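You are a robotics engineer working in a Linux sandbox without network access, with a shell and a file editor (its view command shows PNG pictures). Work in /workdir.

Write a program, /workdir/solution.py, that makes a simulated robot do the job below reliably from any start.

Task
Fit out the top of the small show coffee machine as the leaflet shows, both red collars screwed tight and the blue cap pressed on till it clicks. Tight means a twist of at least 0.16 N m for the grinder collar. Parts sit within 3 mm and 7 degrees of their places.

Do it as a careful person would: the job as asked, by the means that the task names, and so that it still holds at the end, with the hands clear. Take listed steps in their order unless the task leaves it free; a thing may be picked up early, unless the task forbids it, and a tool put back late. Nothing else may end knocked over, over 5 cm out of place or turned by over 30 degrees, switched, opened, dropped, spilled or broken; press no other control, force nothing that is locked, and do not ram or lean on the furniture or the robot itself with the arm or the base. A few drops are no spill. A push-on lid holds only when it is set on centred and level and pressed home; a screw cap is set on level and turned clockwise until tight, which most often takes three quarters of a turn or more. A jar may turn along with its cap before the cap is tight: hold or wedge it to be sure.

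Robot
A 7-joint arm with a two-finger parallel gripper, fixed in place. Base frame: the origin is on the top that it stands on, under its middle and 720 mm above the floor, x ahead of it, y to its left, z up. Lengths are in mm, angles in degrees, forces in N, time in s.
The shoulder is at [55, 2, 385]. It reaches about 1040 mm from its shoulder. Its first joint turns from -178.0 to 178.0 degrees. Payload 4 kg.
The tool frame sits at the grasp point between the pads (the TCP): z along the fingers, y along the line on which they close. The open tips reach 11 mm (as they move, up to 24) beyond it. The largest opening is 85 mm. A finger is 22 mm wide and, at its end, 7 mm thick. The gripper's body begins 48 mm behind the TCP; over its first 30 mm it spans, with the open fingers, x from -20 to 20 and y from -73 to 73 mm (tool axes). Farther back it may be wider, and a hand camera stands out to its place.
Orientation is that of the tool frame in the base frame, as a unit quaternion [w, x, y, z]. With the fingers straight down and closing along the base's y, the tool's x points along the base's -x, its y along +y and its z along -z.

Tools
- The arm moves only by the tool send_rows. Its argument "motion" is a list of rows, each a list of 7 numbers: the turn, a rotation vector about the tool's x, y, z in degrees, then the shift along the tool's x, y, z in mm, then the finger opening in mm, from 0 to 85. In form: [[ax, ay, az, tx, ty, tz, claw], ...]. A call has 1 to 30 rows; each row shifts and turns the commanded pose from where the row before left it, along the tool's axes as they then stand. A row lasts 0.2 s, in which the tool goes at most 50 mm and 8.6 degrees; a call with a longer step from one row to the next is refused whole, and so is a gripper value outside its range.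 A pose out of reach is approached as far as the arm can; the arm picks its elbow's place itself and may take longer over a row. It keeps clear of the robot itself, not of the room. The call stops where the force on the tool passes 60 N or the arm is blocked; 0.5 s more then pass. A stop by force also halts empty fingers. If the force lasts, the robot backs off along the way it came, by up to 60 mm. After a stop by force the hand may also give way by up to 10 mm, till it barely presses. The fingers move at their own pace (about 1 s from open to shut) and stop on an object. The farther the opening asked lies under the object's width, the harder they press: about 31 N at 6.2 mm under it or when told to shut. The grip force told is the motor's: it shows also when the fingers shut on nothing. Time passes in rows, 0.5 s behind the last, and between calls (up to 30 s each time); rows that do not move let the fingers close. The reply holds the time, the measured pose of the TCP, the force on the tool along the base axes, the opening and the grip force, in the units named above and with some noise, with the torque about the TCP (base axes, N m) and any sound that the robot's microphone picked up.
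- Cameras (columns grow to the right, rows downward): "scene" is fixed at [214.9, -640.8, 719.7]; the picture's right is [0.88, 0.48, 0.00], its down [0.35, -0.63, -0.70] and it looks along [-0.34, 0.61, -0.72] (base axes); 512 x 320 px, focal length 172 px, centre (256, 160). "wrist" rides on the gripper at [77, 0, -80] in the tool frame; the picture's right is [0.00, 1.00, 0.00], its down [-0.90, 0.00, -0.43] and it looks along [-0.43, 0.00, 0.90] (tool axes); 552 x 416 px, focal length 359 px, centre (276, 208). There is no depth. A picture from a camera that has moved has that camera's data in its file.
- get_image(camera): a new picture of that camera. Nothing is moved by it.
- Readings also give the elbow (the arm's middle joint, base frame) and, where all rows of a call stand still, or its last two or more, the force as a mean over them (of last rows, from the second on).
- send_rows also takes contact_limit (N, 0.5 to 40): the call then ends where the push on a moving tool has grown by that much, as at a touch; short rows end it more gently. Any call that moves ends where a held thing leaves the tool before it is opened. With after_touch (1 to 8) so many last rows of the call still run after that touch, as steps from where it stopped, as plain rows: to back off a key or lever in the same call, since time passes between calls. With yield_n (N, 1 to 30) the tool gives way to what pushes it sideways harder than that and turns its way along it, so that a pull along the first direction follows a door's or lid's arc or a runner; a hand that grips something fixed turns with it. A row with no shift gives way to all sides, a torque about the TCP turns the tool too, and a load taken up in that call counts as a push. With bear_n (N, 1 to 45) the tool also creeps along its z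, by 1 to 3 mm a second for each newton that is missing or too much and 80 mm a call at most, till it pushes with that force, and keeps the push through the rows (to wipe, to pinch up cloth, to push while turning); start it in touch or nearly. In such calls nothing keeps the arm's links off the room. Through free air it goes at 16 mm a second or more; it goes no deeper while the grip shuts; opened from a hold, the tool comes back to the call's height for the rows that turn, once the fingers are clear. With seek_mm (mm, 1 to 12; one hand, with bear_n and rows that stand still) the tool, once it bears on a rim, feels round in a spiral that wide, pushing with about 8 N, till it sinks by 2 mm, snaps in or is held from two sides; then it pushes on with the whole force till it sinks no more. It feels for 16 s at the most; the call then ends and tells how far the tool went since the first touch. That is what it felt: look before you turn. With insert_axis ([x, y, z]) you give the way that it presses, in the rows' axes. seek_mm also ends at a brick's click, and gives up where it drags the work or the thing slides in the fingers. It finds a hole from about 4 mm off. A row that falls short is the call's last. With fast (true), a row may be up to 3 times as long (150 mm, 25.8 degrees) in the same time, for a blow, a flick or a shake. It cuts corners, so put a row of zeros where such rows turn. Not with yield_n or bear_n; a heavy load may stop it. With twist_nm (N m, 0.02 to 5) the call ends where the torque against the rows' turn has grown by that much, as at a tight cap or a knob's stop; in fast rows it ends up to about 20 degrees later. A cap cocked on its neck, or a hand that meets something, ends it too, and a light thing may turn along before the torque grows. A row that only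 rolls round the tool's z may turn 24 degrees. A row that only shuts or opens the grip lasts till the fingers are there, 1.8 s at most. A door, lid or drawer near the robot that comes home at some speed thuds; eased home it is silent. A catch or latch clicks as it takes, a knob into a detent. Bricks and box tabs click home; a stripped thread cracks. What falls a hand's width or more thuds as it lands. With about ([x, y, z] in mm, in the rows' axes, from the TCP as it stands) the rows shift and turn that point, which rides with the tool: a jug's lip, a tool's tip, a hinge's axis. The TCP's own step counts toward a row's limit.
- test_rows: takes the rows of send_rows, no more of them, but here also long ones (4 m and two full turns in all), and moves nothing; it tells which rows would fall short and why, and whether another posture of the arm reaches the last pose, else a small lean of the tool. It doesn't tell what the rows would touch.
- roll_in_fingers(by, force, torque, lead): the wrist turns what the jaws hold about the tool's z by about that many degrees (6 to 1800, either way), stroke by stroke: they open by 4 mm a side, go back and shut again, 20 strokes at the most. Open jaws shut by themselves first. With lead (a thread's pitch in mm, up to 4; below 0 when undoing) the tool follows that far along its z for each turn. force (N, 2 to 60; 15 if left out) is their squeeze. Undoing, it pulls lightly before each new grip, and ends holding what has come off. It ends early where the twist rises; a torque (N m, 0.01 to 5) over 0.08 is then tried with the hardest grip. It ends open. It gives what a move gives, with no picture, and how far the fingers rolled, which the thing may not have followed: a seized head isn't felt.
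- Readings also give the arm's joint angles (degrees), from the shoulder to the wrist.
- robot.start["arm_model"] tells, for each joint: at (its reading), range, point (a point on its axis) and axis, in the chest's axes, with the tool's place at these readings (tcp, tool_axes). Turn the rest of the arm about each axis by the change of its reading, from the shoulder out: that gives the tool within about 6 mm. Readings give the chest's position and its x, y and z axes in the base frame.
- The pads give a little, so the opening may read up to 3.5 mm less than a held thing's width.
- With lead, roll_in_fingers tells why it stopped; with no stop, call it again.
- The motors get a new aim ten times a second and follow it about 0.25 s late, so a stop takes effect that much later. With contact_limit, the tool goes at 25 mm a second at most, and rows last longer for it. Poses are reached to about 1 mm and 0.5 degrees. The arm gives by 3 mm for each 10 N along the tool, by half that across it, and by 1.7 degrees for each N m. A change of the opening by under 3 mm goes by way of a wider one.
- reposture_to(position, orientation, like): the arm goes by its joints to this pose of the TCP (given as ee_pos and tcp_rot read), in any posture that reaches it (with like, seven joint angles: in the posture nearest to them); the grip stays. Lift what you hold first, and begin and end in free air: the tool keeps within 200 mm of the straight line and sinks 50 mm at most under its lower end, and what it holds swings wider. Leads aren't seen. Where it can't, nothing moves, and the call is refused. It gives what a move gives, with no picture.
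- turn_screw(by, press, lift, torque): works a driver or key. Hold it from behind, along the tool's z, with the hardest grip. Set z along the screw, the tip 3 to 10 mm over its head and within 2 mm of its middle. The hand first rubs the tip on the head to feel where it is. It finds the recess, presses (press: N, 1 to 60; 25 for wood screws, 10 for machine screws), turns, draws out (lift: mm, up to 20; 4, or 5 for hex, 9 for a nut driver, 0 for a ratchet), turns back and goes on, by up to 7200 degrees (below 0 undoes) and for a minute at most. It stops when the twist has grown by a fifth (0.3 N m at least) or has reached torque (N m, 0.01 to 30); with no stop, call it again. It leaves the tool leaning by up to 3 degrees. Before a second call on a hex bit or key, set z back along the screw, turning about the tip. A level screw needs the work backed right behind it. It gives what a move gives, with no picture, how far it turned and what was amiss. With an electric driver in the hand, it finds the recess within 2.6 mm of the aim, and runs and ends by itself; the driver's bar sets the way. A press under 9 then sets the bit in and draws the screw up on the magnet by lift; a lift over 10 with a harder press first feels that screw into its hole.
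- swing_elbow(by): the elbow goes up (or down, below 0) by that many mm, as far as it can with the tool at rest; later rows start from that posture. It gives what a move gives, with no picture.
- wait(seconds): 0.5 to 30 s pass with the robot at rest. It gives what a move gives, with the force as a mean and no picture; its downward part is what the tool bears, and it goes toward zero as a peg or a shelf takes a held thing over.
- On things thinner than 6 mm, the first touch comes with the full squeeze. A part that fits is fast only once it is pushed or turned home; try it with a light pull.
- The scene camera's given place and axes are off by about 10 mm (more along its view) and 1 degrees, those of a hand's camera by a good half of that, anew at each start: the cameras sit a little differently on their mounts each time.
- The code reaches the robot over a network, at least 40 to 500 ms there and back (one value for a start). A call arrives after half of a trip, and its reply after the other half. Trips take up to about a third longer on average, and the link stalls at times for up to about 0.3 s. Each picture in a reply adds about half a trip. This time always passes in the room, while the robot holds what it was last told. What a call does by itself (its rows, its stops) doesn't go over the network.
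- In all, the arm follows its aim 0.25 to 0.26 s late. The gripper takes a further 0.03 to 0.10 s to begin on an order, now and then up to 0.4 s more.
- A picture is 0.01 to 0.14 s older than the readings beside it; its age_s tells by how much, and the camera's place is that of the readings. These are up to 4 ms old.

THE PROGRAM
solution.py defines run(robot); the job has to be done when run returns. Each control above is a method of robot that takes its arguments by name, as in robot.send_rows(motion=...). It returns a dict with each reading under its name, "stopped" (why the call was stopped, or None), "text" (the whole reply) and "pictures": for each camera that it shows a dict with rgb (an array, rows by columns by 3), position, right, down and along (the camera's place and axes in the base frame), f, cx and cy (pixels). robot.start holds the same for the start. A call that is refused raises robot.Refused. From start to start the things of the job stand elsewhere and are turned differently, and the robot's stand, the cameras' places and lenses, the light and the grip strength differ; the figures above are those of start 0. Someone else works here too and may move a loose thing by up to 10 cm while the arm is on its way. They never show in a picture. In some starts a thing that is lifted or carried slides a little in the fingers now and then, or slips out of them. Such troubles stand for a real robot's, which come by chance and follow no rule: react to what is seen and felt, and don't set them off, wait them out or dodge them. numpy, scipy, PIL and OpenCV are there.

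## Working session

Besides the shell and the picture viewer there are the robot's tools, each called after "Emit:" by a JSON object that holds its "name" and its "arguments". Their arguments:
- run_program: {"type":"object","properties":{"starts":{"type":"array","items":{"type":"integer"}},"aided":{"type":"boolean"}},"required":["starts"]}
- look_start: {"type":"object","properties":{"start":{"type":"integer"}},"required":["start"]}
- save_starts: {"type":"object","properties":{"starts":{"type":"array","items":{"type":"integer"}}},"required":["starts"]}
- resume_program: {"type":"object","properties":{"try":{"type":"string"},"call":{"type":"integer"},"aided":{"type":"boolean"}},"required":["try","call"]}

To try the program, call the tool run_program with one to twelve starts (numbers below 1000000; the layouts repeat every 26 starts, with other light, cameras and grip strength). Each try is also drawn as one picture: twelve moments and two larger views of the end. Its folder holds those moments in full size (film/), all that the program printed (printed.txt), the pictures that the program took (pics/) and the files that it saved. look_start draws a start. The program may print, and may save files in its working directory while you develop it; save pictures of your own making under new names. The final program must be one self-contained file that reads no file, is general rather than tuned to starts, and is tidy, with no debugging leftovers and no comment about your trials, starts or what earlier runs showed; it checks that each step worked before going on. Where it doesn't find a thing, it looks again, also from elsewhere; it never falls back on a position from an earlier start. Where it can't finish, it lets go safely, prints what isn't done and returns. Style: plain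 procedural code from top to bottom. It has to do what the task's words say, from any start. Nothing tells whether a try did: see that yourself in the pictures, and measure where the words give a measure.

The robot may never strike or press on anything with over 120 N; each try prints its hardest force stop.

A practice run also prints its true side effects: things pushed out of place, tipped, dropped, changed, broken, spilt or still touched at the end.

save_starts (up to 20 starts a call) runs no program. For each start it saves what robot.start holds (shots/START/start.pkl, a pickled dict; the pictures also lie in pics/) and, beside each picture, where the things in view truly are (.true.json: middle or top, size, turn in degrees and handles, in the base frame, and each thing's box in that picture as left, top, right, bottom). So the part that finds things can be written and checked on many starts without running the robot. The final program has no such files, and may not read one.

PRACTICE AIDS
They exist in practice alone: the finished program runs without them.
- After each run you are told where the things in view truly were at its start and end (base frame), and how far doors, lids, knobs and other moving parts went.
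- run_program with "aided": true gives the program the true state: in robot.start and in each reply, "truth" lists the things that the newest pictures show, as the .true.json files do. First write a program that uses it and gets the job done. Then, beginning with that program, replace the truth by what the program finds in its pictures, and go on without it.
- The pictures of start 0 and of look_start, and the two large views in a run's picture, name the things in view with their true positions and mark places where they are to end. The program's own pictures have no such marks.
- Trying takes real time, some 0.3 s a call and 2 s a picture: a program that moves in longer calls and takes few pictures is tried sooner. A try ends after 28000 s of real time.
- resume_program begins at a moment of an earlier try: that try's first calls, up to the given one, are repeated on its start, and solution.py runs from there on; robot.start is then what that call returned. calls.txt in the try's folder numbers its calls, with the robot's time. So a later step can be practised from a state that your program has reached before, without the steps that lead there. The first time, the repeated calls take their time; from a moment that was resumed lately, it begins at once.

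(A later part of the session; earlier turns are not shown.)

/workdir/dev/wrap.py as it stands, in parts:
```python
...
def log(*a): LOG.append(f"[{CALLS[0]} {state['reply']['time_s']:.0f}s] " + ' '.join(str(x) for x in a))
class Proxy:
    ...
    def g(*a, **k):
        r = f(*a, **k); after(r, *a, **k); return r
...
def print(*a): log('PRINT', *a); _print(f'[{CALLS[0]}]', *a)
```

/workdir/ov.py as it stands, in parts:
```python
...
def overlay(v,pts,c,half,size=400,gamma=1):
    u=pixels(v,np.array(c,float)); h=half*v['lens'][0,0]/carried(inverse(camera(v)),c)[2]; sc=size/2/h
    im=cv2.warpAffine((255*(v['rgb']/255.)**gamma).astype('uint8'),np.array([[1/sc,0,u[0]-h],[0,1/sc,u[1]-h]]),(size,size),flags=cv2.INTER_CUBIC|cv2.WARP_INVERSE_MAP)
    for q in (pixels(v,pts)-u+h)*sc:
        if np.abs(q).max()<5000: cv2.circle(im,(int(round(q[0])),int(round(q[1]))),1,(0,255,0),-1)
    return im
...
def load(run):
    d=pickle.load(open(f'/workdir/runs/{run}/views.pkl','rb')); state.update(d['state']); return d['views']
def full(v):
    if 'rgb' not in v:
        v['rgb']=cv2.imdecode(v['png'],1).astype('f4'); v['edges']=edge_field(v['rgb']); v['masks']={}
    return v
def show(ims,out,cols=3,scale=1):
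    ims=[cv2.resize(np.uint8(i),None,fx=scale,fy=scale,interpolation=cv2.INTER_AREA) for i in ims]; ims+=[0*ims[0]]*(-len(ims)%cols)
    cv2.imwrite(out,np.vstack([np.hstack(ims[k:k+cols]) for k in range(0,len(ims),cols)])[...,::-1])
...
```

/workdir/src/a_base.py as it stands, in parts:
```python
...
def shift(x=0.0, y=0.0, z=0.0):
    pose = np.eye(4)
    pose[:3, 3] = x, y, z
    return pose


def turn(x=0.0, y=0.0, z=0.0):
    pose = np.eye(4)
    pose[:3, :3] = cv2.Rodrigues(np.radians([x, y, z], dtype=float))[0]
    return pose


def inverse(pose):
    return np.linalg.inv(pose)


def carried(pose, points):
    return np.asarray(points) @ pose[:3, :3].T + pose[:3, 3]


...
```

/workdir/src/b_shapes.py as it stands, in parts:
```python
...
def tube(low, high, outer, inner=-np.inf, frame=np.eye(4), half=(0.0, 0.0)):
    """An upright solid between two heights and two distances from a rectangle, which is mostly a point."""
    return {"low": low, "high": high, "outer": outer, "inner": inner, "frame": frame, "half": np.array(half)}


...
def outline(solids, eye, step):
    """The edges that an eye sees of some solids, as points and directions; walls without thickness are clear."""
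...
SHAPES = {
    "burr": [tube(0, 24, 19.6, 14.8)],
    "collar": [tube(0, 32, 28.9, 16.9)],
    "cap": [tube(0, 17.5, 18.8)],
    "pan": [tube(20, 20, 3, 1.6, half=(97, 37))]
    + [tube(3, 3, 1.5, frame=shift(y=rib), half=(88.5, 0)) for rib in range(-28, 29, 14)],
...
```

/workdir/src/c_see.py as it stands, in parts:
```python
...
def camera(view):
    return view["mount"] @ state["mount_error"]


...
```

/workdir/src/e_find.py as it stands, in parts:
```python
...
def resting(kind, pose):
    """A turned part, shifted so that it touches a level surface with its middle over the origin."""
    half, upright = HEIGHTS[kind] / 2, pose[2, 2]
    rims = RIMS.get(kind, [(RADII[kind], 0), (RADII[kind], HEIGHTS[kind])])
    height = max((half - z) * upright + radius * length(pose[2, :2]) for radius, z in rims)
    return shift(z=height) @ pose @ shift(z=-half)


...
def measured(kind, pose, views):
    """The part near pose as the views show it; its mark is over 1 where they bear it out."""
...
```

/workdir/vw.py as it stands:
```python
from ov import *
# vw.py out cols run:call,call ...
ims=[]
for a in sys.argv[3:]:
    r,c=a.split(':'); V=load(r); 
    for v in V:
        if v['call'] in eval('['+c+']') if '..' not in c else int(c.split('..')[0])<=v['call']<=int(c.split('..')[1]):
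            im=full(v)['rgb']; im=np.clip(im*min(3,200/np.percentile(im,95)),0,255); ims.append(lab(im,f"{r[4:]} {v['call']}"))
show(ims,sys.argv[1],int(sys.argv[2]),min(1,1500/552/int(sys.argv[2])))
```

Emit:
{"name": "run_program", "arguments": {"starts": [3,13,55,39], "aided": true}}

```text
start 3: the program ran to its end; ended at 3820 s after 1754 calls; force stops 0; side effects: none; picture: runs/023_start3/film.png
truly, at the start (base frame, mm): cup warming pan middle [479.0, -277.0, 10.0], turned 87.0 degrees; cup rail middle [439.0, 516.0, 29.0], turned 118.0 degrees; ring burr middle [145.0, -130.0, 12.0], turned 175.0 degrees; empty bean hopper middle [259.0, -328.0, 43.0], turned -3.0 degrees; finger guard middle [385.0, -241.0, 28.0], turned -18.0 degrees; house lid middle [271.0, -585.0, 15.0], turned -101.0 degrees; decaf lid middle [151.0, 517.0, 15.0], turned -95.0 degrees; tablet chute cap middle [303.0, -433.0, 10.0], turned -128.0 degrees; grinder collar middle [443.0, -485.0, 16.0], turned -16.0 degrees
truly, at the end (base frame, mm): cup warming pan middle [479.0, -277.0, 10.0], turned 87.0 degrees; cup rail middle [439.0, 516.0, 29.0], turned 118.0 degrees; ring burr middle [236.0, -72.0, 302.0], turned 158.0 degrees; empty bean hopper middle [280.0, -310.0, 43.0], turned 78.0 degrees; finger guard middle [385.0, -241.0, 28.0], turned -18.0 degrees; house lid middle [271.0, -585.0, 15.0], turned -101.0 degrees; ring burr middle [237.0, 72.0, 302.0], turned -21.0 degrees; empty bean hopper middle [198.0, 223.0, 43.0], turned -142.0 degrees; decaf lid middle [151.0, 517.0, 15.0], turned -95.0 degrees; tablet chute cap middle [303.0, -433.0, 10.0], turned -128.0 degrees; grinder collar middle [237.0, -72.0, 312.0], turned 24.0 degrees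; grinder collar middle [137.0, 297.0, 29.0], turned -84.0 degrees
[230] drag False [('burr', array([ 145.7, -130.2])), ('burr', array([ 145.7, -130.2]))]
[259] set down [('hopper', array([ 258.8, -330.5]), np.float64(1.0))]
[264] drag False [('burr', array([ 145.7, -130.3])), ('hopper', array([ 258.8, -330.5]))]
[277] house burr: the hopper slipped out of the fingers
[326] drag False [('burr', array([ 145.5, -129.8])), ('hopper', array([ 294.9, -302.1]))]
[360] set down [('hopper', array([ 280.3, -310.8]), np.float64(1.0))]
[365] drag False [('burr', array([ 145.7, -130.2])), ('hopper', array([ 280.3, -310.8]))]
[395] set down [('hopper', array([ 282.8, -309.8]), np.float64(1.0))]
[400] drag False [('burr', array([ 145.8, -130.1])), ('hopper', array([ 282.8, -309.8]))]
[430] set down [('hopper', array([ 280.9, -310. ]), np.float64(1.0))]
[457] drag True [('burr', array([ 145.8, -131. ])), ('burr', array([ 148.3, -229.4]))]
[470] house burr: the burr slipped out of the fingers
[623] decaf collar: the collar is no longer where it was
[714] set down [('collar', array([194.6, 353.2]), np.float64(0.04))]
[759] set down [('collar', array([199.6, 350.8]), np.float64(-1.0))]
[799] set down [('hopper', array([ 280.9, -310. ]), np.float64(1.0))]
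[892] set down [('rail', array([435.5, 515.2]), np.float64(1.0))]
[1090] decaf collar: no loose collar was found
[1298] decaf collar: no loose collar was found
[1494] decaf collar: no loose collar was found
[1686] decaf collar: no loose collar was found
[1693] Not done: decaf collar, blue cap, warming pan, cup rail, house hopper, decaf hopper, house guard, decaf guard, house lid, decaf lid

start 13: the program ran to its end; ended at 2816 s after 1470 calls; force stops 0; side effects: none; picture: runs/023_start13/film.png
truly, at the start (base frame, mm): cup warming pan middle [490.0, -216.0, 10.0], turned 90.0 degrees; cup rail middle [476.0, 340.0, 29.0], turned 73.0 degrees; ring burr middle [371.0, -196.0, 12.0], turned -125.0 degrees; finger guard middle [363.0, -305.0, 28.0], turned 29.0 degrees; house lid middle [252.0, -447.0, 15.0], turned 37.0 degrees; ring burr middle [413.0, 536.0, 12.0], turned -47.0 degrees; empty bean hopper middle [39.0, 295.0, 38.0], turned 18.0 degrees; finger guard middle [296.0, 241.0, 28.0], turned 17.0 degrees; decaf lid middle [218.0, 423.0, 15.0], turned 168.0 degrees; tablet chute cap middle [421.0, -400.0, 10.0], turned -30.0 degrees; grinder collar middle [485.0, -510.0, 16.0], turned -137.0 degrees; grinder collar middle [377.0, 354.0, 16.0], turned -7.0 degrees
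truly, at the end (base frame, mm): cup warming pan middle [410.0, 49.0, 300.0], turned -90.0 degrees; cup rail middle [476.0, 340.0, 29.0], turned 73.0 degrees; ring burr middle [237.0, -23.0, 302.0], turned -95.0 degrees; empty bean hopper middle [234.0, -240.0, 43.0], turned -94.0 degrees; finger guard middle [363.0, -305.0, 28.0], turned 29.0 degrees; house lid middle [252.0, -447.0, 15.0], turned 37.0 degrees; ring burr middle [237.0, 122.0, 302.0], turned -68.0 degrees; empty bean hopper middle [104.0, 564.0, 39.0], turned -29.0 degrees; finger guard middle [260.0, 289.0, 28.0], turned -138.0 degrees; decaf lid middle [218.0, 423.0, 15.0], turned 168.0 degrees; tablet chute cap middle [317.0, 50.0, 300.0], turned 40.0 degrees; grinder collar middle [237.0, -22.0, 312.0], turned -86.0 degrees; grinder collar middle [237.0, 122.0, 312.0], turned -15.0 degrees
[312] set down [('hopper', array([108.6, 530. ]), np.float64(0.6))]
[349] set down [('guard', array([258.3, 289.3]), np.float64(1.0))]
[383] set down [('guard', array([260. , 290.3]), np.float64(1.0))]
[418] set down [('guard', array([260.8, 292.1]), np.float64(1.0))]
[453] set down [('guard', array([261.2, 289.9]), np.float64(1.0))]
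[453] cup rail: no grip was found on the rail
[489] set down [('guard', array([260.9, 289.5]), np.float64(1.0))]
[510] cup rail: the guard slipped out of the fingers
[563] set down [('guard', array([260.8, 292.1]), np.float64(1.0))]
[597] set down [('guard', array([260.5, 289.5]), np.float64(1.0))]
[632] set down [('guard', array([260.1, 292. ]), np.float64(1.0))]
[666] set down [('guard', array([258.6, 289.1]), np.float64(1.0))]
[701] set down [('guard', array([259.4, 289.9]), np.float64(1.0))]
[701] cup rail: no grip was found on the rail
[736] set down [('guard', array([259.4, 288.9]), np.float64(1.0))]
[772] set down [('guard', array([259.8, 289. ]), np.float64(1.0))]
[807] set down [('guard', array([261.9, 290.7]), np.float64(1.0))]
[843] set down [('guard', array([259. , 291.8]), np.float64(1.0))]
[877] set down [('guard', array([260.1, 290.9]), np.float64(1.0))]
[877] cup rail: no grip was found on the rail
[915] set down [('guard', array([260.3, 291.2]), np.float64(1.0))]
[952] set down [('guard', array([258.7, 289.5]), np.float64(1.0))]
[989] set down [('guard', array([258.6, 290. ]), np.float64(1.0))]
[1024] set down [('guard', array([261.1, 290.5]), np.float64(1.0))]
[1045] cup rail: the guard slipped out of the fingers
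[1097] set down [('guard', array([260.5, 292.3]), np.float64(1.0))]
[1134] set down [('guard', array([261.4, 290.7]), np.float64(1.0))]
[1172] set down [('guard', array([260.4, 290. ]), np.float64(1.0))]
[1209] set down [('guard', array([261. , 290.8]), np.float64(1.0))]
[1232] cup rail: the guard slipped out of the fingers
[1285] set down [('guard', array([259.6, 292.1]), np.float64(1.0))]
[1323] set down [('guard', array([260. , 290.1]), np.float64(1.0))]
[1358] set down [('guard', array([261. , 292.4]), np.float64(1.0))]
[1393] set down [('guard', array([260. , 289.4]), np.float64(1.0))]
[1427] set down [('guard', array([259.7, 288.9]), np.float64(1.0))]
[1427] cup rail: no grip was found on the rail
[1434] Not done: cup rail, house hopper, decaf hopper, house guard, decaf guard, house lid, decaf lid

start 55: the program ran to its end; ended at 1622 s after 867 calls; force stops 0; side effects: none; picture: runs/023_start55/film.png
truly, at the start (base frame, mm): cup warming pan middle [479.0, -277.0, 10.0], turned 87.0 degrees; cup rail middle [438.0, 517.0, 29.0], turned 119.0 degrees; ring burr middle [145.0, -130.0, 12.0], turned 175.0 degrees; empty bean hopper middle [259.0, -328.0, 43.0], turned -3.0 degrees; finger guard middle [385.0, -240.0, 28.0], turned -18.0 degrees; house lid middle [271.0, -585.0, 15.0], turned -101.0 degrees; ring burr middle [385.0, 267.0, 12.0], turned -8.0 degrees; finger guard middle [488.0, 198.0, 28.0], turned 148.0 degrees; decaf lid middle [150.0, 518.0, 15.0], turned -95.0 degrees; tablet chute cap middle [303.0, -433.0, 10.0], turned -128.0 degrees; grinder collar middle [443.0, -485.0, 16.0], turned -16.0 degrees; grinder collar middle [298.0, 377.0, 16.0], turned 79.0 degrees
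truly, at the end (base frame, mm): cup warming pan middle [479.0, -277.0, 10.0], turned 87.0 degrees; cup rail middle [438.0, 517.0, 29.0], turned 119.0 degrees; ring burr middle [145.0, -130.0, 12.0], turned 175.0 degrees; empty bean hopper middle [259.0, -331.0, 43.0], turned 14.0 degrees; finger guard middle [385.0, -240.0, 28.0], turned -18.0 degrees; house lid middle [271.0, -585.0, 15.0], turned -101.0 degrees; ring burr middle [385.0, 267.0, 12.0], turned -8.0 degrees; empty bean hopper middle [198.0, 223.0, 43.0], turned -142.0 degrees; decaf lid middle [150.0, 518.0, 15.0], turned -95.0 degrees; tablet chute cap middle [303.0, -433.0, 10.0], turned -128.0 degrees; grinder collar middle [443.0, -485.0, 16.0], turned -16.0 degrees; grinder collar middle [298.0, 377.0, 16.0], turned 79.0 degrees
per', array([ 261.1, -329.8]))]
[410] set down [('hopper', array([ 259.6, -329.9]), np.float64(1.0))]
[415] drag False [('burr', array([ 144.7, -130.9])), ('hopper', array([ 259.6, -329.9]))]
[443] set down [('hopper', array([ 258.1, -331. ]), np.float64(1.0))]
[448] drag False [('burr', array([ 144.5, -130.8])), ('hopper', array([ 258.1, -331. ]))]
[477] set down [('hopper', array([ 261.9, -330.7]), np.float64(1.0))]
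[482] drag False [('burr', array([ 144.7, -130.8])), ('hopper', array([ 261.9, -330.7]))]
[511] set down [('hopper', array([ 258.7, -331. ]), np.float64(1.0))]
[511] house burr: no grip was found on the burr
[517] drag False [('burr', array([ 144.4, -130.5])), ('hopper', array([ 258.7, -331. ]))]
[546] set down [('hopper', array([ 258.9, -330.2]), np.float64(1.0))]
[551] drag False [('burr', array([ 144.5, -130.5])), ('hopper', array([ 258.9, -330.2]))]
[579] set down [('hopper', array([ 260.9, -331.2]), np.float64(1.0))]
[584] drag False [('burr', array([ 144.9, -130.6])), ('hopper', array([ 260.9, -331.2]))]
[613] set down [('hopper', array([ 259.1, -330.3]), np.float64(1.0))]
[618] drag False [('burr', array([ 144.4, -130.3])), ('hopper', array([ 259.1, -330.3]))]
[647] set down [('hopper', array([ 260.7, -332.1]), np.float64(1.0))]
[652] drag False [('burr', array([ 145., -131.])), ('hopper', array([ 260.7, -332.1]))]
[681] set down [('hopper', array([ 260.3, -329.7]), np.float64(1.0))]
[681] house burr: no grip was found on the burr
[687] drag False [('burr', array([ 144.7, -130.9])), ('hopper', array([ 260.3, -329.7]))]
[715] set down [('hopper', array([ 259.3, -329.5]), np.float64(1.0))]
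[720] drag False [('burr', array([ 144.7, -130.6])), ('hopper', array([ 259.3, -329.5]))]
[749] set down [('hopper', array([ 260.7, -331.3]), np.float64(1.0))]
[754] drag False [('burr', array([ 144.7, -130.8])), ('hopper', array([ 260.7, -331.3]))]
[783] set down [('hopper', array([ 261.6, -331.6]), np.float64(1.0))]
[788] drag False [('burr', array([ 144.7, -130.9])), ('hopper', array([ 261.6, -331.6]))]
[817] set down [('hopper', array([ 260.1, -330.4]), np.float64(1.0))]
[822] drag False [('burr', array([ 144.6, -130.6])), ('hopper', array([ 260.1, -330.4]))]
[851] set down [('hopper', array([ 258.5, -331.5]), np.float64(1.0))]
[851] house burr: no grip was found on the burr
[860] Not done: house burr, decaf burr, house collar, decaf collar, blue cap, warming pan, cup rail, house hopper, decaf hopper, house guard, decaf guard, house lid, decaf lid

start 39: the program ran to its end; ended at 2917 s after 1490 calls; force stops 0; side effects: none; picture: runs/023_start39/film.png
truly, at the start (base frame, mm): cup warming pan middle [490.0, -216.0, 10.0], turned 90.0 degrees; cup rail middle [476.0, 340.0, 29.0], turned 73.0 degrees; ring burr middle [371.0, -196.0, 12.0], turned -125.0 degrees; empty bean hopper middle [234.0, -240.0, 43.0], turned -94.0 degrees; finger guard middle [363.0, -305.0, 28.0], turned 29.0 degrees; house lid middle [252.0, -447.0, 15.0], turned 37.0 degrees; ring burr middle [413.0, 536.0, 12.0], turned -47.0 degrees; empty bean hopper middle [39.0, 295.0, 38.0], turned 18.0 degrees; finger guard middle [296.0, 241.0, 28.0], turned 17.0 degrees; decaf lid middle [218.0, 423.0, 15.0], turned 168.0 degrees; tablet chute cap middle [421.0, -400.0, 10.0], turned -30.0 degrees; grinder collar middle [485.0, -510.0, 16.0], turned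 -137.0 degrees; grinder collar middle [377.0, 354.0, 16.0], turned -7.0 degrees
truly, at the end (base frame, mm): cup warming pan middle [410.0, 49.0, 300.0], turned -90.0 degrees; cup rail middle [429.0, 344.0, 10.0], turned 52.0 degrees; ring burr middle [237.0, -22.0, 302.0], turned -96.0 degrees; empty bean hopper middle [234.0, -240.0, 43.0], turned -94.0 degrees; finger guard middle [363.0, -305.0, 28.0], turned 29.0 degrees; house lid middle [252.0, -447.0, 15.0], turned 37.0 degrees; ring burr middle [237.0, 121.0, 302.0], turned -64.0 degrees; empty bean hopper middle [39.0, 295.0, 38.0], turned 18.0 degrees; finger guard middle [280.0, 310.0, 28.0], turned -139.0 degrees; decaf lid middle [218.0, 423.0, 15.0], turned 168.0 degrees; tablet chute cap middle [317.0, 50.0, 300.0], turned 39.0 degrees; grinder collar middle [237.0, -22.0, 312.0], turned -82.0 degrees; grinder collar middle [237.0, 122.0, 312.0], turned -15.0 degrees
[273] cup rail: the rail is no longer where it was
[310] cup rail: the rail is no longer where it was
[389] cup rail: the rail slipped out of the fingers
[593] set down [('guard', array([280.2, 290.6]), np.float64(1.0))]
[605] cup rail: the guard is no longer where it was
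[653] set down [('guard', array([280.9, 311.5]), np.float64(1.0))]
[687] set down [('guard', array([280.7, 310.6]), np.float64(1.0))]
[720] set down [('guard', array([279.1, 312.2]), np.float64(1.0))]
[753] set down [('guard', array([281.2, 309.5]), np.float64(1.0))]
[786] set down [('guard', array([280. , 310.6]), np.float64(1.0))]
[786] cup rail: no grip was found on the rail
[821] set down [('guard', array([278.9, 310.1]), np.float64(1.0))]
[855] set down [('guard', array([280. , 310.9]), np.float64(1.0))]
[889] set down [('guard', array([281.6, 310.6]), np.float64(1.0))]
[923] set down [('guard', array([279.9, 309.6]), np.float64(1.0))]
[957] set down [('guard', array([279.3, 309.7]), np.float64(1.0))]
[957] cup rail: no grip was found on the rail
[992] set down [('guard', array([280.3, 310.9]), np.float64(1.0))]
[1026] set down [('guard', array([279.4, 311.1]), np.float64(1.0))]
[1060] set down [('guard', array([281. , 310.7]), np.float64(1.0))]
[1094] set down [('guard', array([279.8, 311.4]), np.float64(1.0))]
[1127] set down [('guard', array([279.5, 310.2]), np.float64(1.0))]
[1127] cup rail: no grip was found on the rail
[1161] set down [('guard', array([280. , 310.8]), np.float64(1.0))]
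[1195] set down [('guard', array([279.5, 310.5]), np.float64(1.0))]
[1229] set down [('guard', array([280.6, 309.2]), np.float64(1.0))]
[1263] set down [('guard', array([279.7, 309.5]), np.float64(1.0))]
[1280] cup rail: the guard slipped out of the fingers
[1329] set down [('guard', array([280.6, 310.8]), np.float64(1.0))]
[1363] set down [('guard', array([278.7, 311.4]), np.float64(1.0))]
[1397] set down [('guard', array([282.3, 311.2]), np.float64(1.0))]
[1430] set down [('guard', array([279.8, 310.2]), np.float64(1.0))]
[1464] set down [('guard', array([279.4, 309.6]), np.float64(1.0))]
[1464] cup rail: no grip was found on the rail
[1471] Not done: cup rail, house hopper, decaf hopper, house guard, decaf guard, house lid, decaf lid
```

```bash
cd /workdir && ev(){ grep -v "^   \." runs/$1/log.txt | awk -F'[][ ]' -v a=$2 -v b=$3 '$2>=a && $2<=b' | grep -E "$4" | cut -c1-${5:-190}; }; ev 023_start3 40 230 "EXAMINE|survey" | grep -v "False \[\]"; echo; ev 023_start3 620 960 "EXAMINE|plan|hold"| grep -v "False \[\]"; echo; ev 023_start13 40 320 "rail|hopper" | grep -v survey; echo; ev 023_start39 250 565 "rail"
```

```text
[69 140s] EXAMINE [ 146.8 -129.9    0. ] [('burr', array([ 145., -130.,   12.]), 0, 1.19)] [('ring burr', [145.0, -130.0, 12.0], 0, 175.0)]
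[223 491s] survey [('orange lid', 152, 518, 1.55), ('collar', 444, -485, 1.71), ('collar', 299, 377, 1.58), ('cap', 304, -433, 1.62), ('black lid', 272, -585, 1.46), ('hopper', 260, -328, 1.

[641 1359s] EXAMINE [233.6 305.1   0. ] [('collar', array([233. , 304.9,  16. ]), 180, 1.5)] [('grinder collar', [233.0, 305.0, 16.0], 0, 80.0)]
[670 1424s] EXAMINE [459.  197.3   0. ] False [('finger guard', [488.0, 197.0, 28.0], 0, 148.0)]
[674 1435s] plan collar None
[676 1437s] plan collar ([-0.35, -0.61, -0.71], 'lean', 135, 77.7, array([29.6, 12.2]))
[694 1467s] hold collar w 58.3 change [-0.2 -0.1 -2.6] tilt [68.7] err [ 6.7  1.5 -4.5] true tilt 111
[714 1509s] EXAMINE [214.8 352.1   0. ] [('collar', array([178.7, 351. ,  28.7]), 87, 1.5)] [('grinder collar', [179.0, 351.0, 29.0], 90, -81.0)]
[717 1517s] plan collar None
[719 1519s] plan collar ([0.3, -0.28, -0.91], 'lean', 74, 77.7, array([25.4, 22.3]))
[736 1548s] hold collar w 57.1 change [ 1.   0.  -6.6] tilt [7.8] err [ 1.6  0.7 -6.7] true tilt 173
[739 1553s] hold collar w 57.1 change [-0.8 -0.1 -0.6] tilt [0.] err [ 1.5 -0.1 -7. ] true tilt 165
[759 1592s] EXAMINE [200. 350.   0.] [('collar', array([199.6, 350.8,  16. ]), 180, 1.43)] [('grinder collar', [199.0, 351.0, 16.0], 180, -8.0)]
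[761 1598s] plan collar None
[763 1599s] plan collar ([-0.24, -0.66, -0.71], 'lean', 135, 77.7, array([40. , 12.2]))
[780 1630s] hold collar w 56.6 change [1.  0.  0.7] tilt [67.8] err [0.7 0.4 0.6] true tilt 69
[837 1756s] EXAMINE [134.3 330.5   0. ] [('collar', array([134.2, 331.2,  16. ]), 180, 1.45)] [('grinder collar', [134.0, 331.0, 16.0], 180, 111.0)]
[850 1787s] EXAMINE [435.1 514.7   0. ] [('rail', array([435.5, 515.2,  29. ]), 0, 1.14)] [('cup rail', [439.0, 516.0, 29.0], 0, 118.0)]
[854 1800s] plan collar None
[856 1802s] plan collar ([-0.45, -0.54, -0.71], 'lean', 135, 77.7, array([21.7, 12.2]))
[874 1834s] hold collar w 57.4 change [1.3 0.6 0.8] tilt [67.8] err [1.3 0.7 1.4] true tilt 69
[892 1872s] EXAMINE [153.3 356.8   0. ] False [('grinder collar', [137.0, 297.0, 29.0], 90, -84.0)]

[58 122s] EXAMINE [ 38.6 294.4   0. ] [('hopper', array([ 38.5, 294.8,  38.9]), 52, 1.21)] [('empty bean hopper', [39.0, 295.0, 38.0], 53, 18.0)]
[62 142s] EXAMINE [  7.8 173.3   0. ] [('rail', array([ -5.5, 181.8,   9.4]), 99, 1.06)] []
[269 718s] place True 1.05 rail [ -8.7 178.8   9.8] []
[269 718s] plan rail None
[271 719s] place True 1.09 rail [ -8.8 178.8   9.9] []
[271 719s] plan rail None
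[274 725s] place True 1.44 hopper [ 38.3 295.1  39.1] [('empty bean hopper', [39.0, 295.0, 38.0], 53, 18.0)]
[274 725s] plan hopper ([-0.55, -0.64, -0.53], 'lean', 110, 52, array([40. , 15.6]))
[281 739s] place True 1.27 hopper [ 38.6 294.7  38.2] [('empty bean hopper', [39.0, 295.0, 38.0], 53, 18.0)]
[283 742s] place True 1.29 hopper [ 38.9 295.   38.1] [('empty bean hopper', [39.0, 295.0, 38.0], 53, 18.0)]
[286 746s] place True 1.27 hopper [ 38.9 295.1  38.3] [('empty bean hopper', [39.0, 295.0, 38.0], 53, 18.0)]
[293 761s] hold hopper w 33.7 change [ 0.4 -0.6  0.1] tilt [44.1] err [-0.1 -0.7 -0.2] true tilt 45
[312 805s] EXAMINE [129.  542.7   0. ] [('hopper', array([103.7, 564.1,  39. ]), 53, 1.59)] [('empty bean hopper', [104.0, 564.0, 39.0], 53, -29.0)]
[312 805s] PRINT set down [('hopper', array([108.6, 530. ]), np.float64(0.6))]
[316 814s] place True 1.03 rail [ -7.7 182.   10.1] []
[316 814s] plan rail None
[318 816s] place True 1.03 rail [ -7.2 182.4  10.3] []
[318 816s] plan rail None

[269 728s] place False 0.9 rail [ -4.6 181.3   9.6] []
[271 730s] place False 0.9 rail [ -4.6 181.3   9.6] []
[273 732s] place False 0.9 rail [ -4.6 181.3   9.6] []
[273 732s] PRINT cup rail: the rail is no longer where it was
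[304 808s] EXAMINE [-64.6 143.3   0. ] [('rail', array([-58.1, 160.7,  10.6]), 94, 0.94)] []
[306 815s] place False 0.94 rail [-58.1 160.7  10.6] []
[308 818s] place False 0.94 rail [-58.1 160.7  10.6] []
[310 819s] place False 0.94 rail [-58.1 160.7  10.6] []
[310 819s] PRINT cup rail: the rail is no longer where it was
[375 963s] survey [('orange lid', 218, 423, 1.56), ('black lid', 251, -447, 1.48), ('hopper', 234, -240, 1.64), ('rail', 475, 340, 1.72), ('guard', 362, -305, 1.47), ('guard', 296, 241, 1.31
[378 980s] place True 2.16 rail [475.9 340.5  29. ] [('cup rail', [476.0, 340.0, 29.0], 0, 73.0)]
[378 980s] plan rail ([0.0, -0.0, -1.0], 'lean', 0, 32, array([40., 35.]))
[381 985s] place True 2.23 rail [476.1 340.8  29. ] [('cup rail', [476.0, 340.0, 29.0], 0, 73.0)]
[383 988s] place True 2.25 rail [475.9 340.8  29. ] [('cup rail', [476.0, 340.0, 29.0], 0, 73.0)]
[386 992s] place True 2.27 rail [475.8 340.9  29. ] [('cup rail', [476.0, 340.0, 29.0], 0, 73.0)]
[389 1000s] PRINT cup rail: the rail slipped out of the fingers
[559 1400s] EXAMINE [427.7 331.8   0. ] [('rail', array([428. , 344.6,  10.8]), 96, 1.48)] [('cup rail', [429.0, 344.0, 10.0], 101, 52.0)]
[559 1400s] survey [('orange lid', 218, 423, 1.53), ('black lid', 251, -447, 1.48), ('hopper', 233, -240, 1.63), ('guard', 362, -305, 1.5), ('guard', 295, 241, 1.33), ('hopper', 65, 317, 1.1
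[561 1408s] place True 1.47 rail [427.6 343.6  11.3] [('cup rail', [429.0, 344.0, 10.0], 101, 52.0)]
[561 1408s] plan rail None
[563 1409s] place True 1.54 rail [427.5 343.1  11.7] [('cup rail', [429.0, 344.0, 10.0], 101, 52.0)]
[563 1409s] plan rail None
```

```bash
cd /workdir && export OMP_NUM_THREADS=1 OPENBLAS_NUM_THREADS=1 && cat > ev.sh <<'E'
#!/bin/sh
grep -v "^   \." /workdir/runs/$1/log.txt | awk -F'[][ ]' -v a=$2 -v b=$3 '$2>=a && $2<=b' | grep -E "${4:-.}" | cut -c1-${5:-190}
E
chmod +x ev.sh; ./ev.sh 023_start3 40 230 "EXAMINE" 50 | tr '\n' ' '; echo; ./ev.sh 023_start3 220 230 survey 600 | cut -c 250-; ./ev.sh 023_start3 890 1090 "EXAMINE" 50| tr '\n' ' '; echo;  ./ev.sh 023_start39 389 560 "EXAMINE" 60| tr '\n' ' '; python3 vw.py pics/a.png 4 023_start3:755..759 023_start3:885..905 023_start39:390..402 023_start13:59..62 023_start3:636..641
```

```text
[57 110s] EXAMINE [  9.7 179.9   0. ] False [] [69 140s] EXAMINE [ 146.8 -129.9    0. ] [('burr', [79 173s] EXAMINE [  9.7 179.9   0. ] False [] [89 195s] EXAMINE [496. 412.   0.] False [] [97 214s] EXAMINE [380. 620.   0.] False [] [104 230s] EXAMINE [-52. 180.   0.] False [] [109 242s] EXAMINE [106. 186.   0.] False [] [144 313s] EXAMINE [496. 412.   0.] False [] [152 332s] EXAMINE [380. 620.   0.] False [] [162 356s] EXAMINE [ -4. 766.   0.] False [] [174 384s] EXAMINE [546. 734.   0.] False [] [196 433s] EXAMINE [287.3  61.7 290. ] False [] [206 453s] EXAMINE [367.3  67.7 290. ] False [] [215 474s] EXAMINE [287.3 -78.3 290. ] False [] [223 491s] EXAMINE [453.3  67.7 290. ] False [] 
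('burr', 386, 266, 1.58), ('guard', 386, -241, 1.37), ('guard', 489, 197, 1.36), ('burr', 145, -130, 1.19)] missing ['rail'] clutter []
[892 1872s] EXAMINE [153.3 356.8   0. ] False [('g [928 1954s] EXAMINE [ 10.2 180.4   0. ] False [] [935 1981s] EXAMINE [ 10.2 180.4   0. ] False [] [945 2010s] EXAMINE [496. 412.   0.] False [] [953 2034s] EXAMINE [380. 620.   0.] False [] [960 2056s] EXAMINE [-54. 178.   0.] False [] [972 2094s] EXAMINE [ -6. 766.   0.] False [] [1011 2183s] EXAMINE [496. 412.   0.] False [] [1019 2208s] EXAMINE [380. 620.   0.] False [] [1026 2231s] EXAMINE [-54. 178.   0.] False [] [1038 2270s] EXAMINE [ -6. 766.   0.] False [] [1062 2332s] EXAMINE [287.3  61.7 290. ] False [(' [1073 2362s] EXAMINE [287.3 -78.3 290. ] False [(' [1083 2389s] EXAMINE [367.3  67.7 290. ] False [] [1090 2411s] EXAMINE [453.3  67.7 290. ] False [] 
[405 1032s] EXAMINE [516.6 424.    0. ] False [] [420 1066s] EXAMINE [366.6 234.    0. ] False [] [434 1101s] EXAMINE [246.6 220.    0. ] False [('finger guar [471 1185s] EXAMINE [ 38.7 295.7   0. ] [('hopper', array([  [480 1217s] EXAMINE [520. 424.   0.] False [] [494 1249s] EXAMINE [370. 236.   0.] False [] [508 1283s] EXAMINE [ 172. -712.    0.] False [] [522 1319s] EXAMINE [544. 784.   0.] False [] [559 1400s] EXAMINE [427.7 331.8   0. ] [('rail', array([428 
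```

View /workdir/pics/a.png

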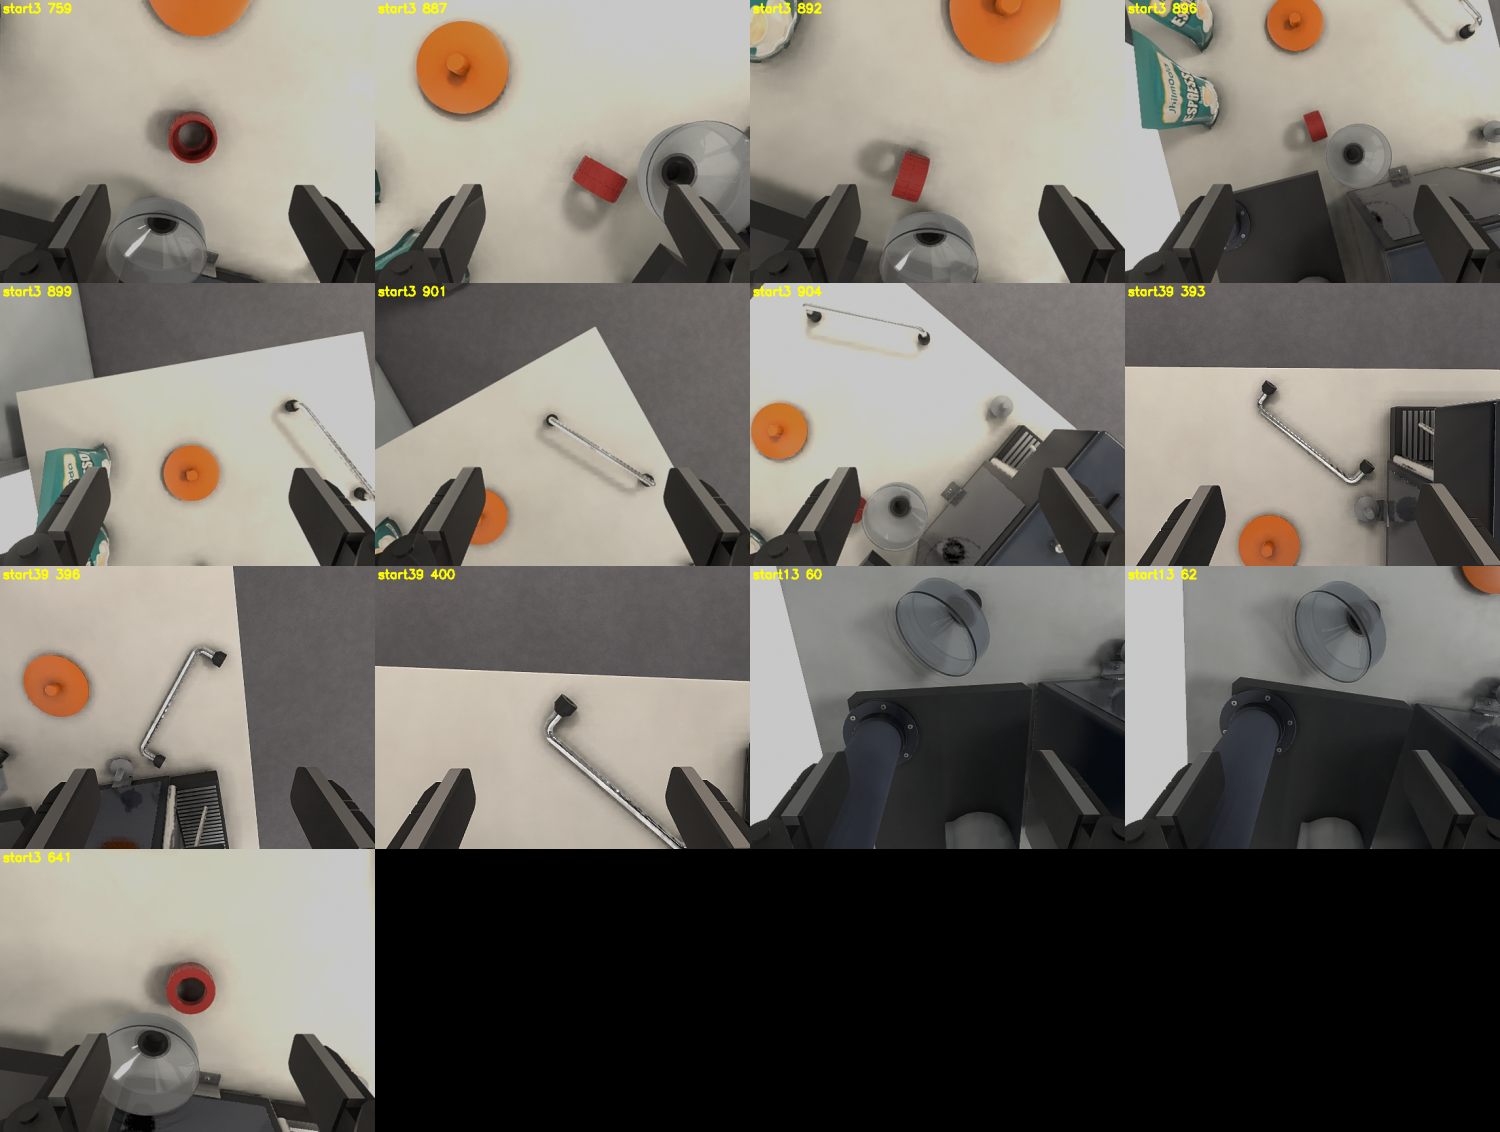

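```bash
cd /workdir && export OMP_NUM_THREADS=1 OPENBLAS_NUM_THREADS=1 && cat > t_g.py <<'E'
from ov import *
ims=[]
def ov(kind,P,v,c,h,S=None):
    pts,_=outline(S or SHAPES[kind],carried(inverse(P),camera(v)[:3,3]),3); ims.append(overlay(v,carried(P,pts),c,h,300,.6))
V=load('023_start3'); g=lambda *c:[full(v) for v in V if v['call'] in c]
print([v['call'] for v in V if 750<v['call']<765 or 630<v['call']<645])
S=[tube(0,31.7,28.9,25),tube(26,32,28.6,16.9)]
for v in [full(v) for v in V if 752<v['call']<760]: ov('collar',shift(199.6,350.8,32)@turn(x=180),v,[199,351,16],40,S)
for v in [full(v) for v in V if 634<v['call']<642][-2:]: ov('collar',shift(233,304.9),v,[233,305,16],40,S)
for v in g(899,901,904):
    P=shift(439,516)@turn(z=118); P=measured('rail',P,g(899,901,904))['pose']
    for e in (-118,118): ov('rail',P,v,carried(P,[e*.9,0,25]),45)
V=load('023_start39')
P=measured('rail',shift(428,344.6)@resting('rail',turn(z=52)@turn(x=-100)),g(393,396,400)); print(P); P=P['pose']
for v in g(393,396,400):
    for e in (118,-118): ov('rail',P,v,carried(P,[e*.9,0,25]),45)
show(ims[:15],'pics/a.png',5)
E
python3 t_g.py
```

```text
[631, 635, 641, 752, 759, 761, 763]
{'kind': 'rail', 'pose': array([[  0.62,   0.07,  -0.78, 450.65],
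       [  0.78,  -0.06,   0.62, 327.12],
       [  0.  ,  -1.  ,  -0.09,  13.04],
       [  0.  ,   0.  ,   0.  ,   1.  ]]), 'mark': np.float64(1.3806170901523347), 'looks': np.float64(2.5206934400826446)}
```

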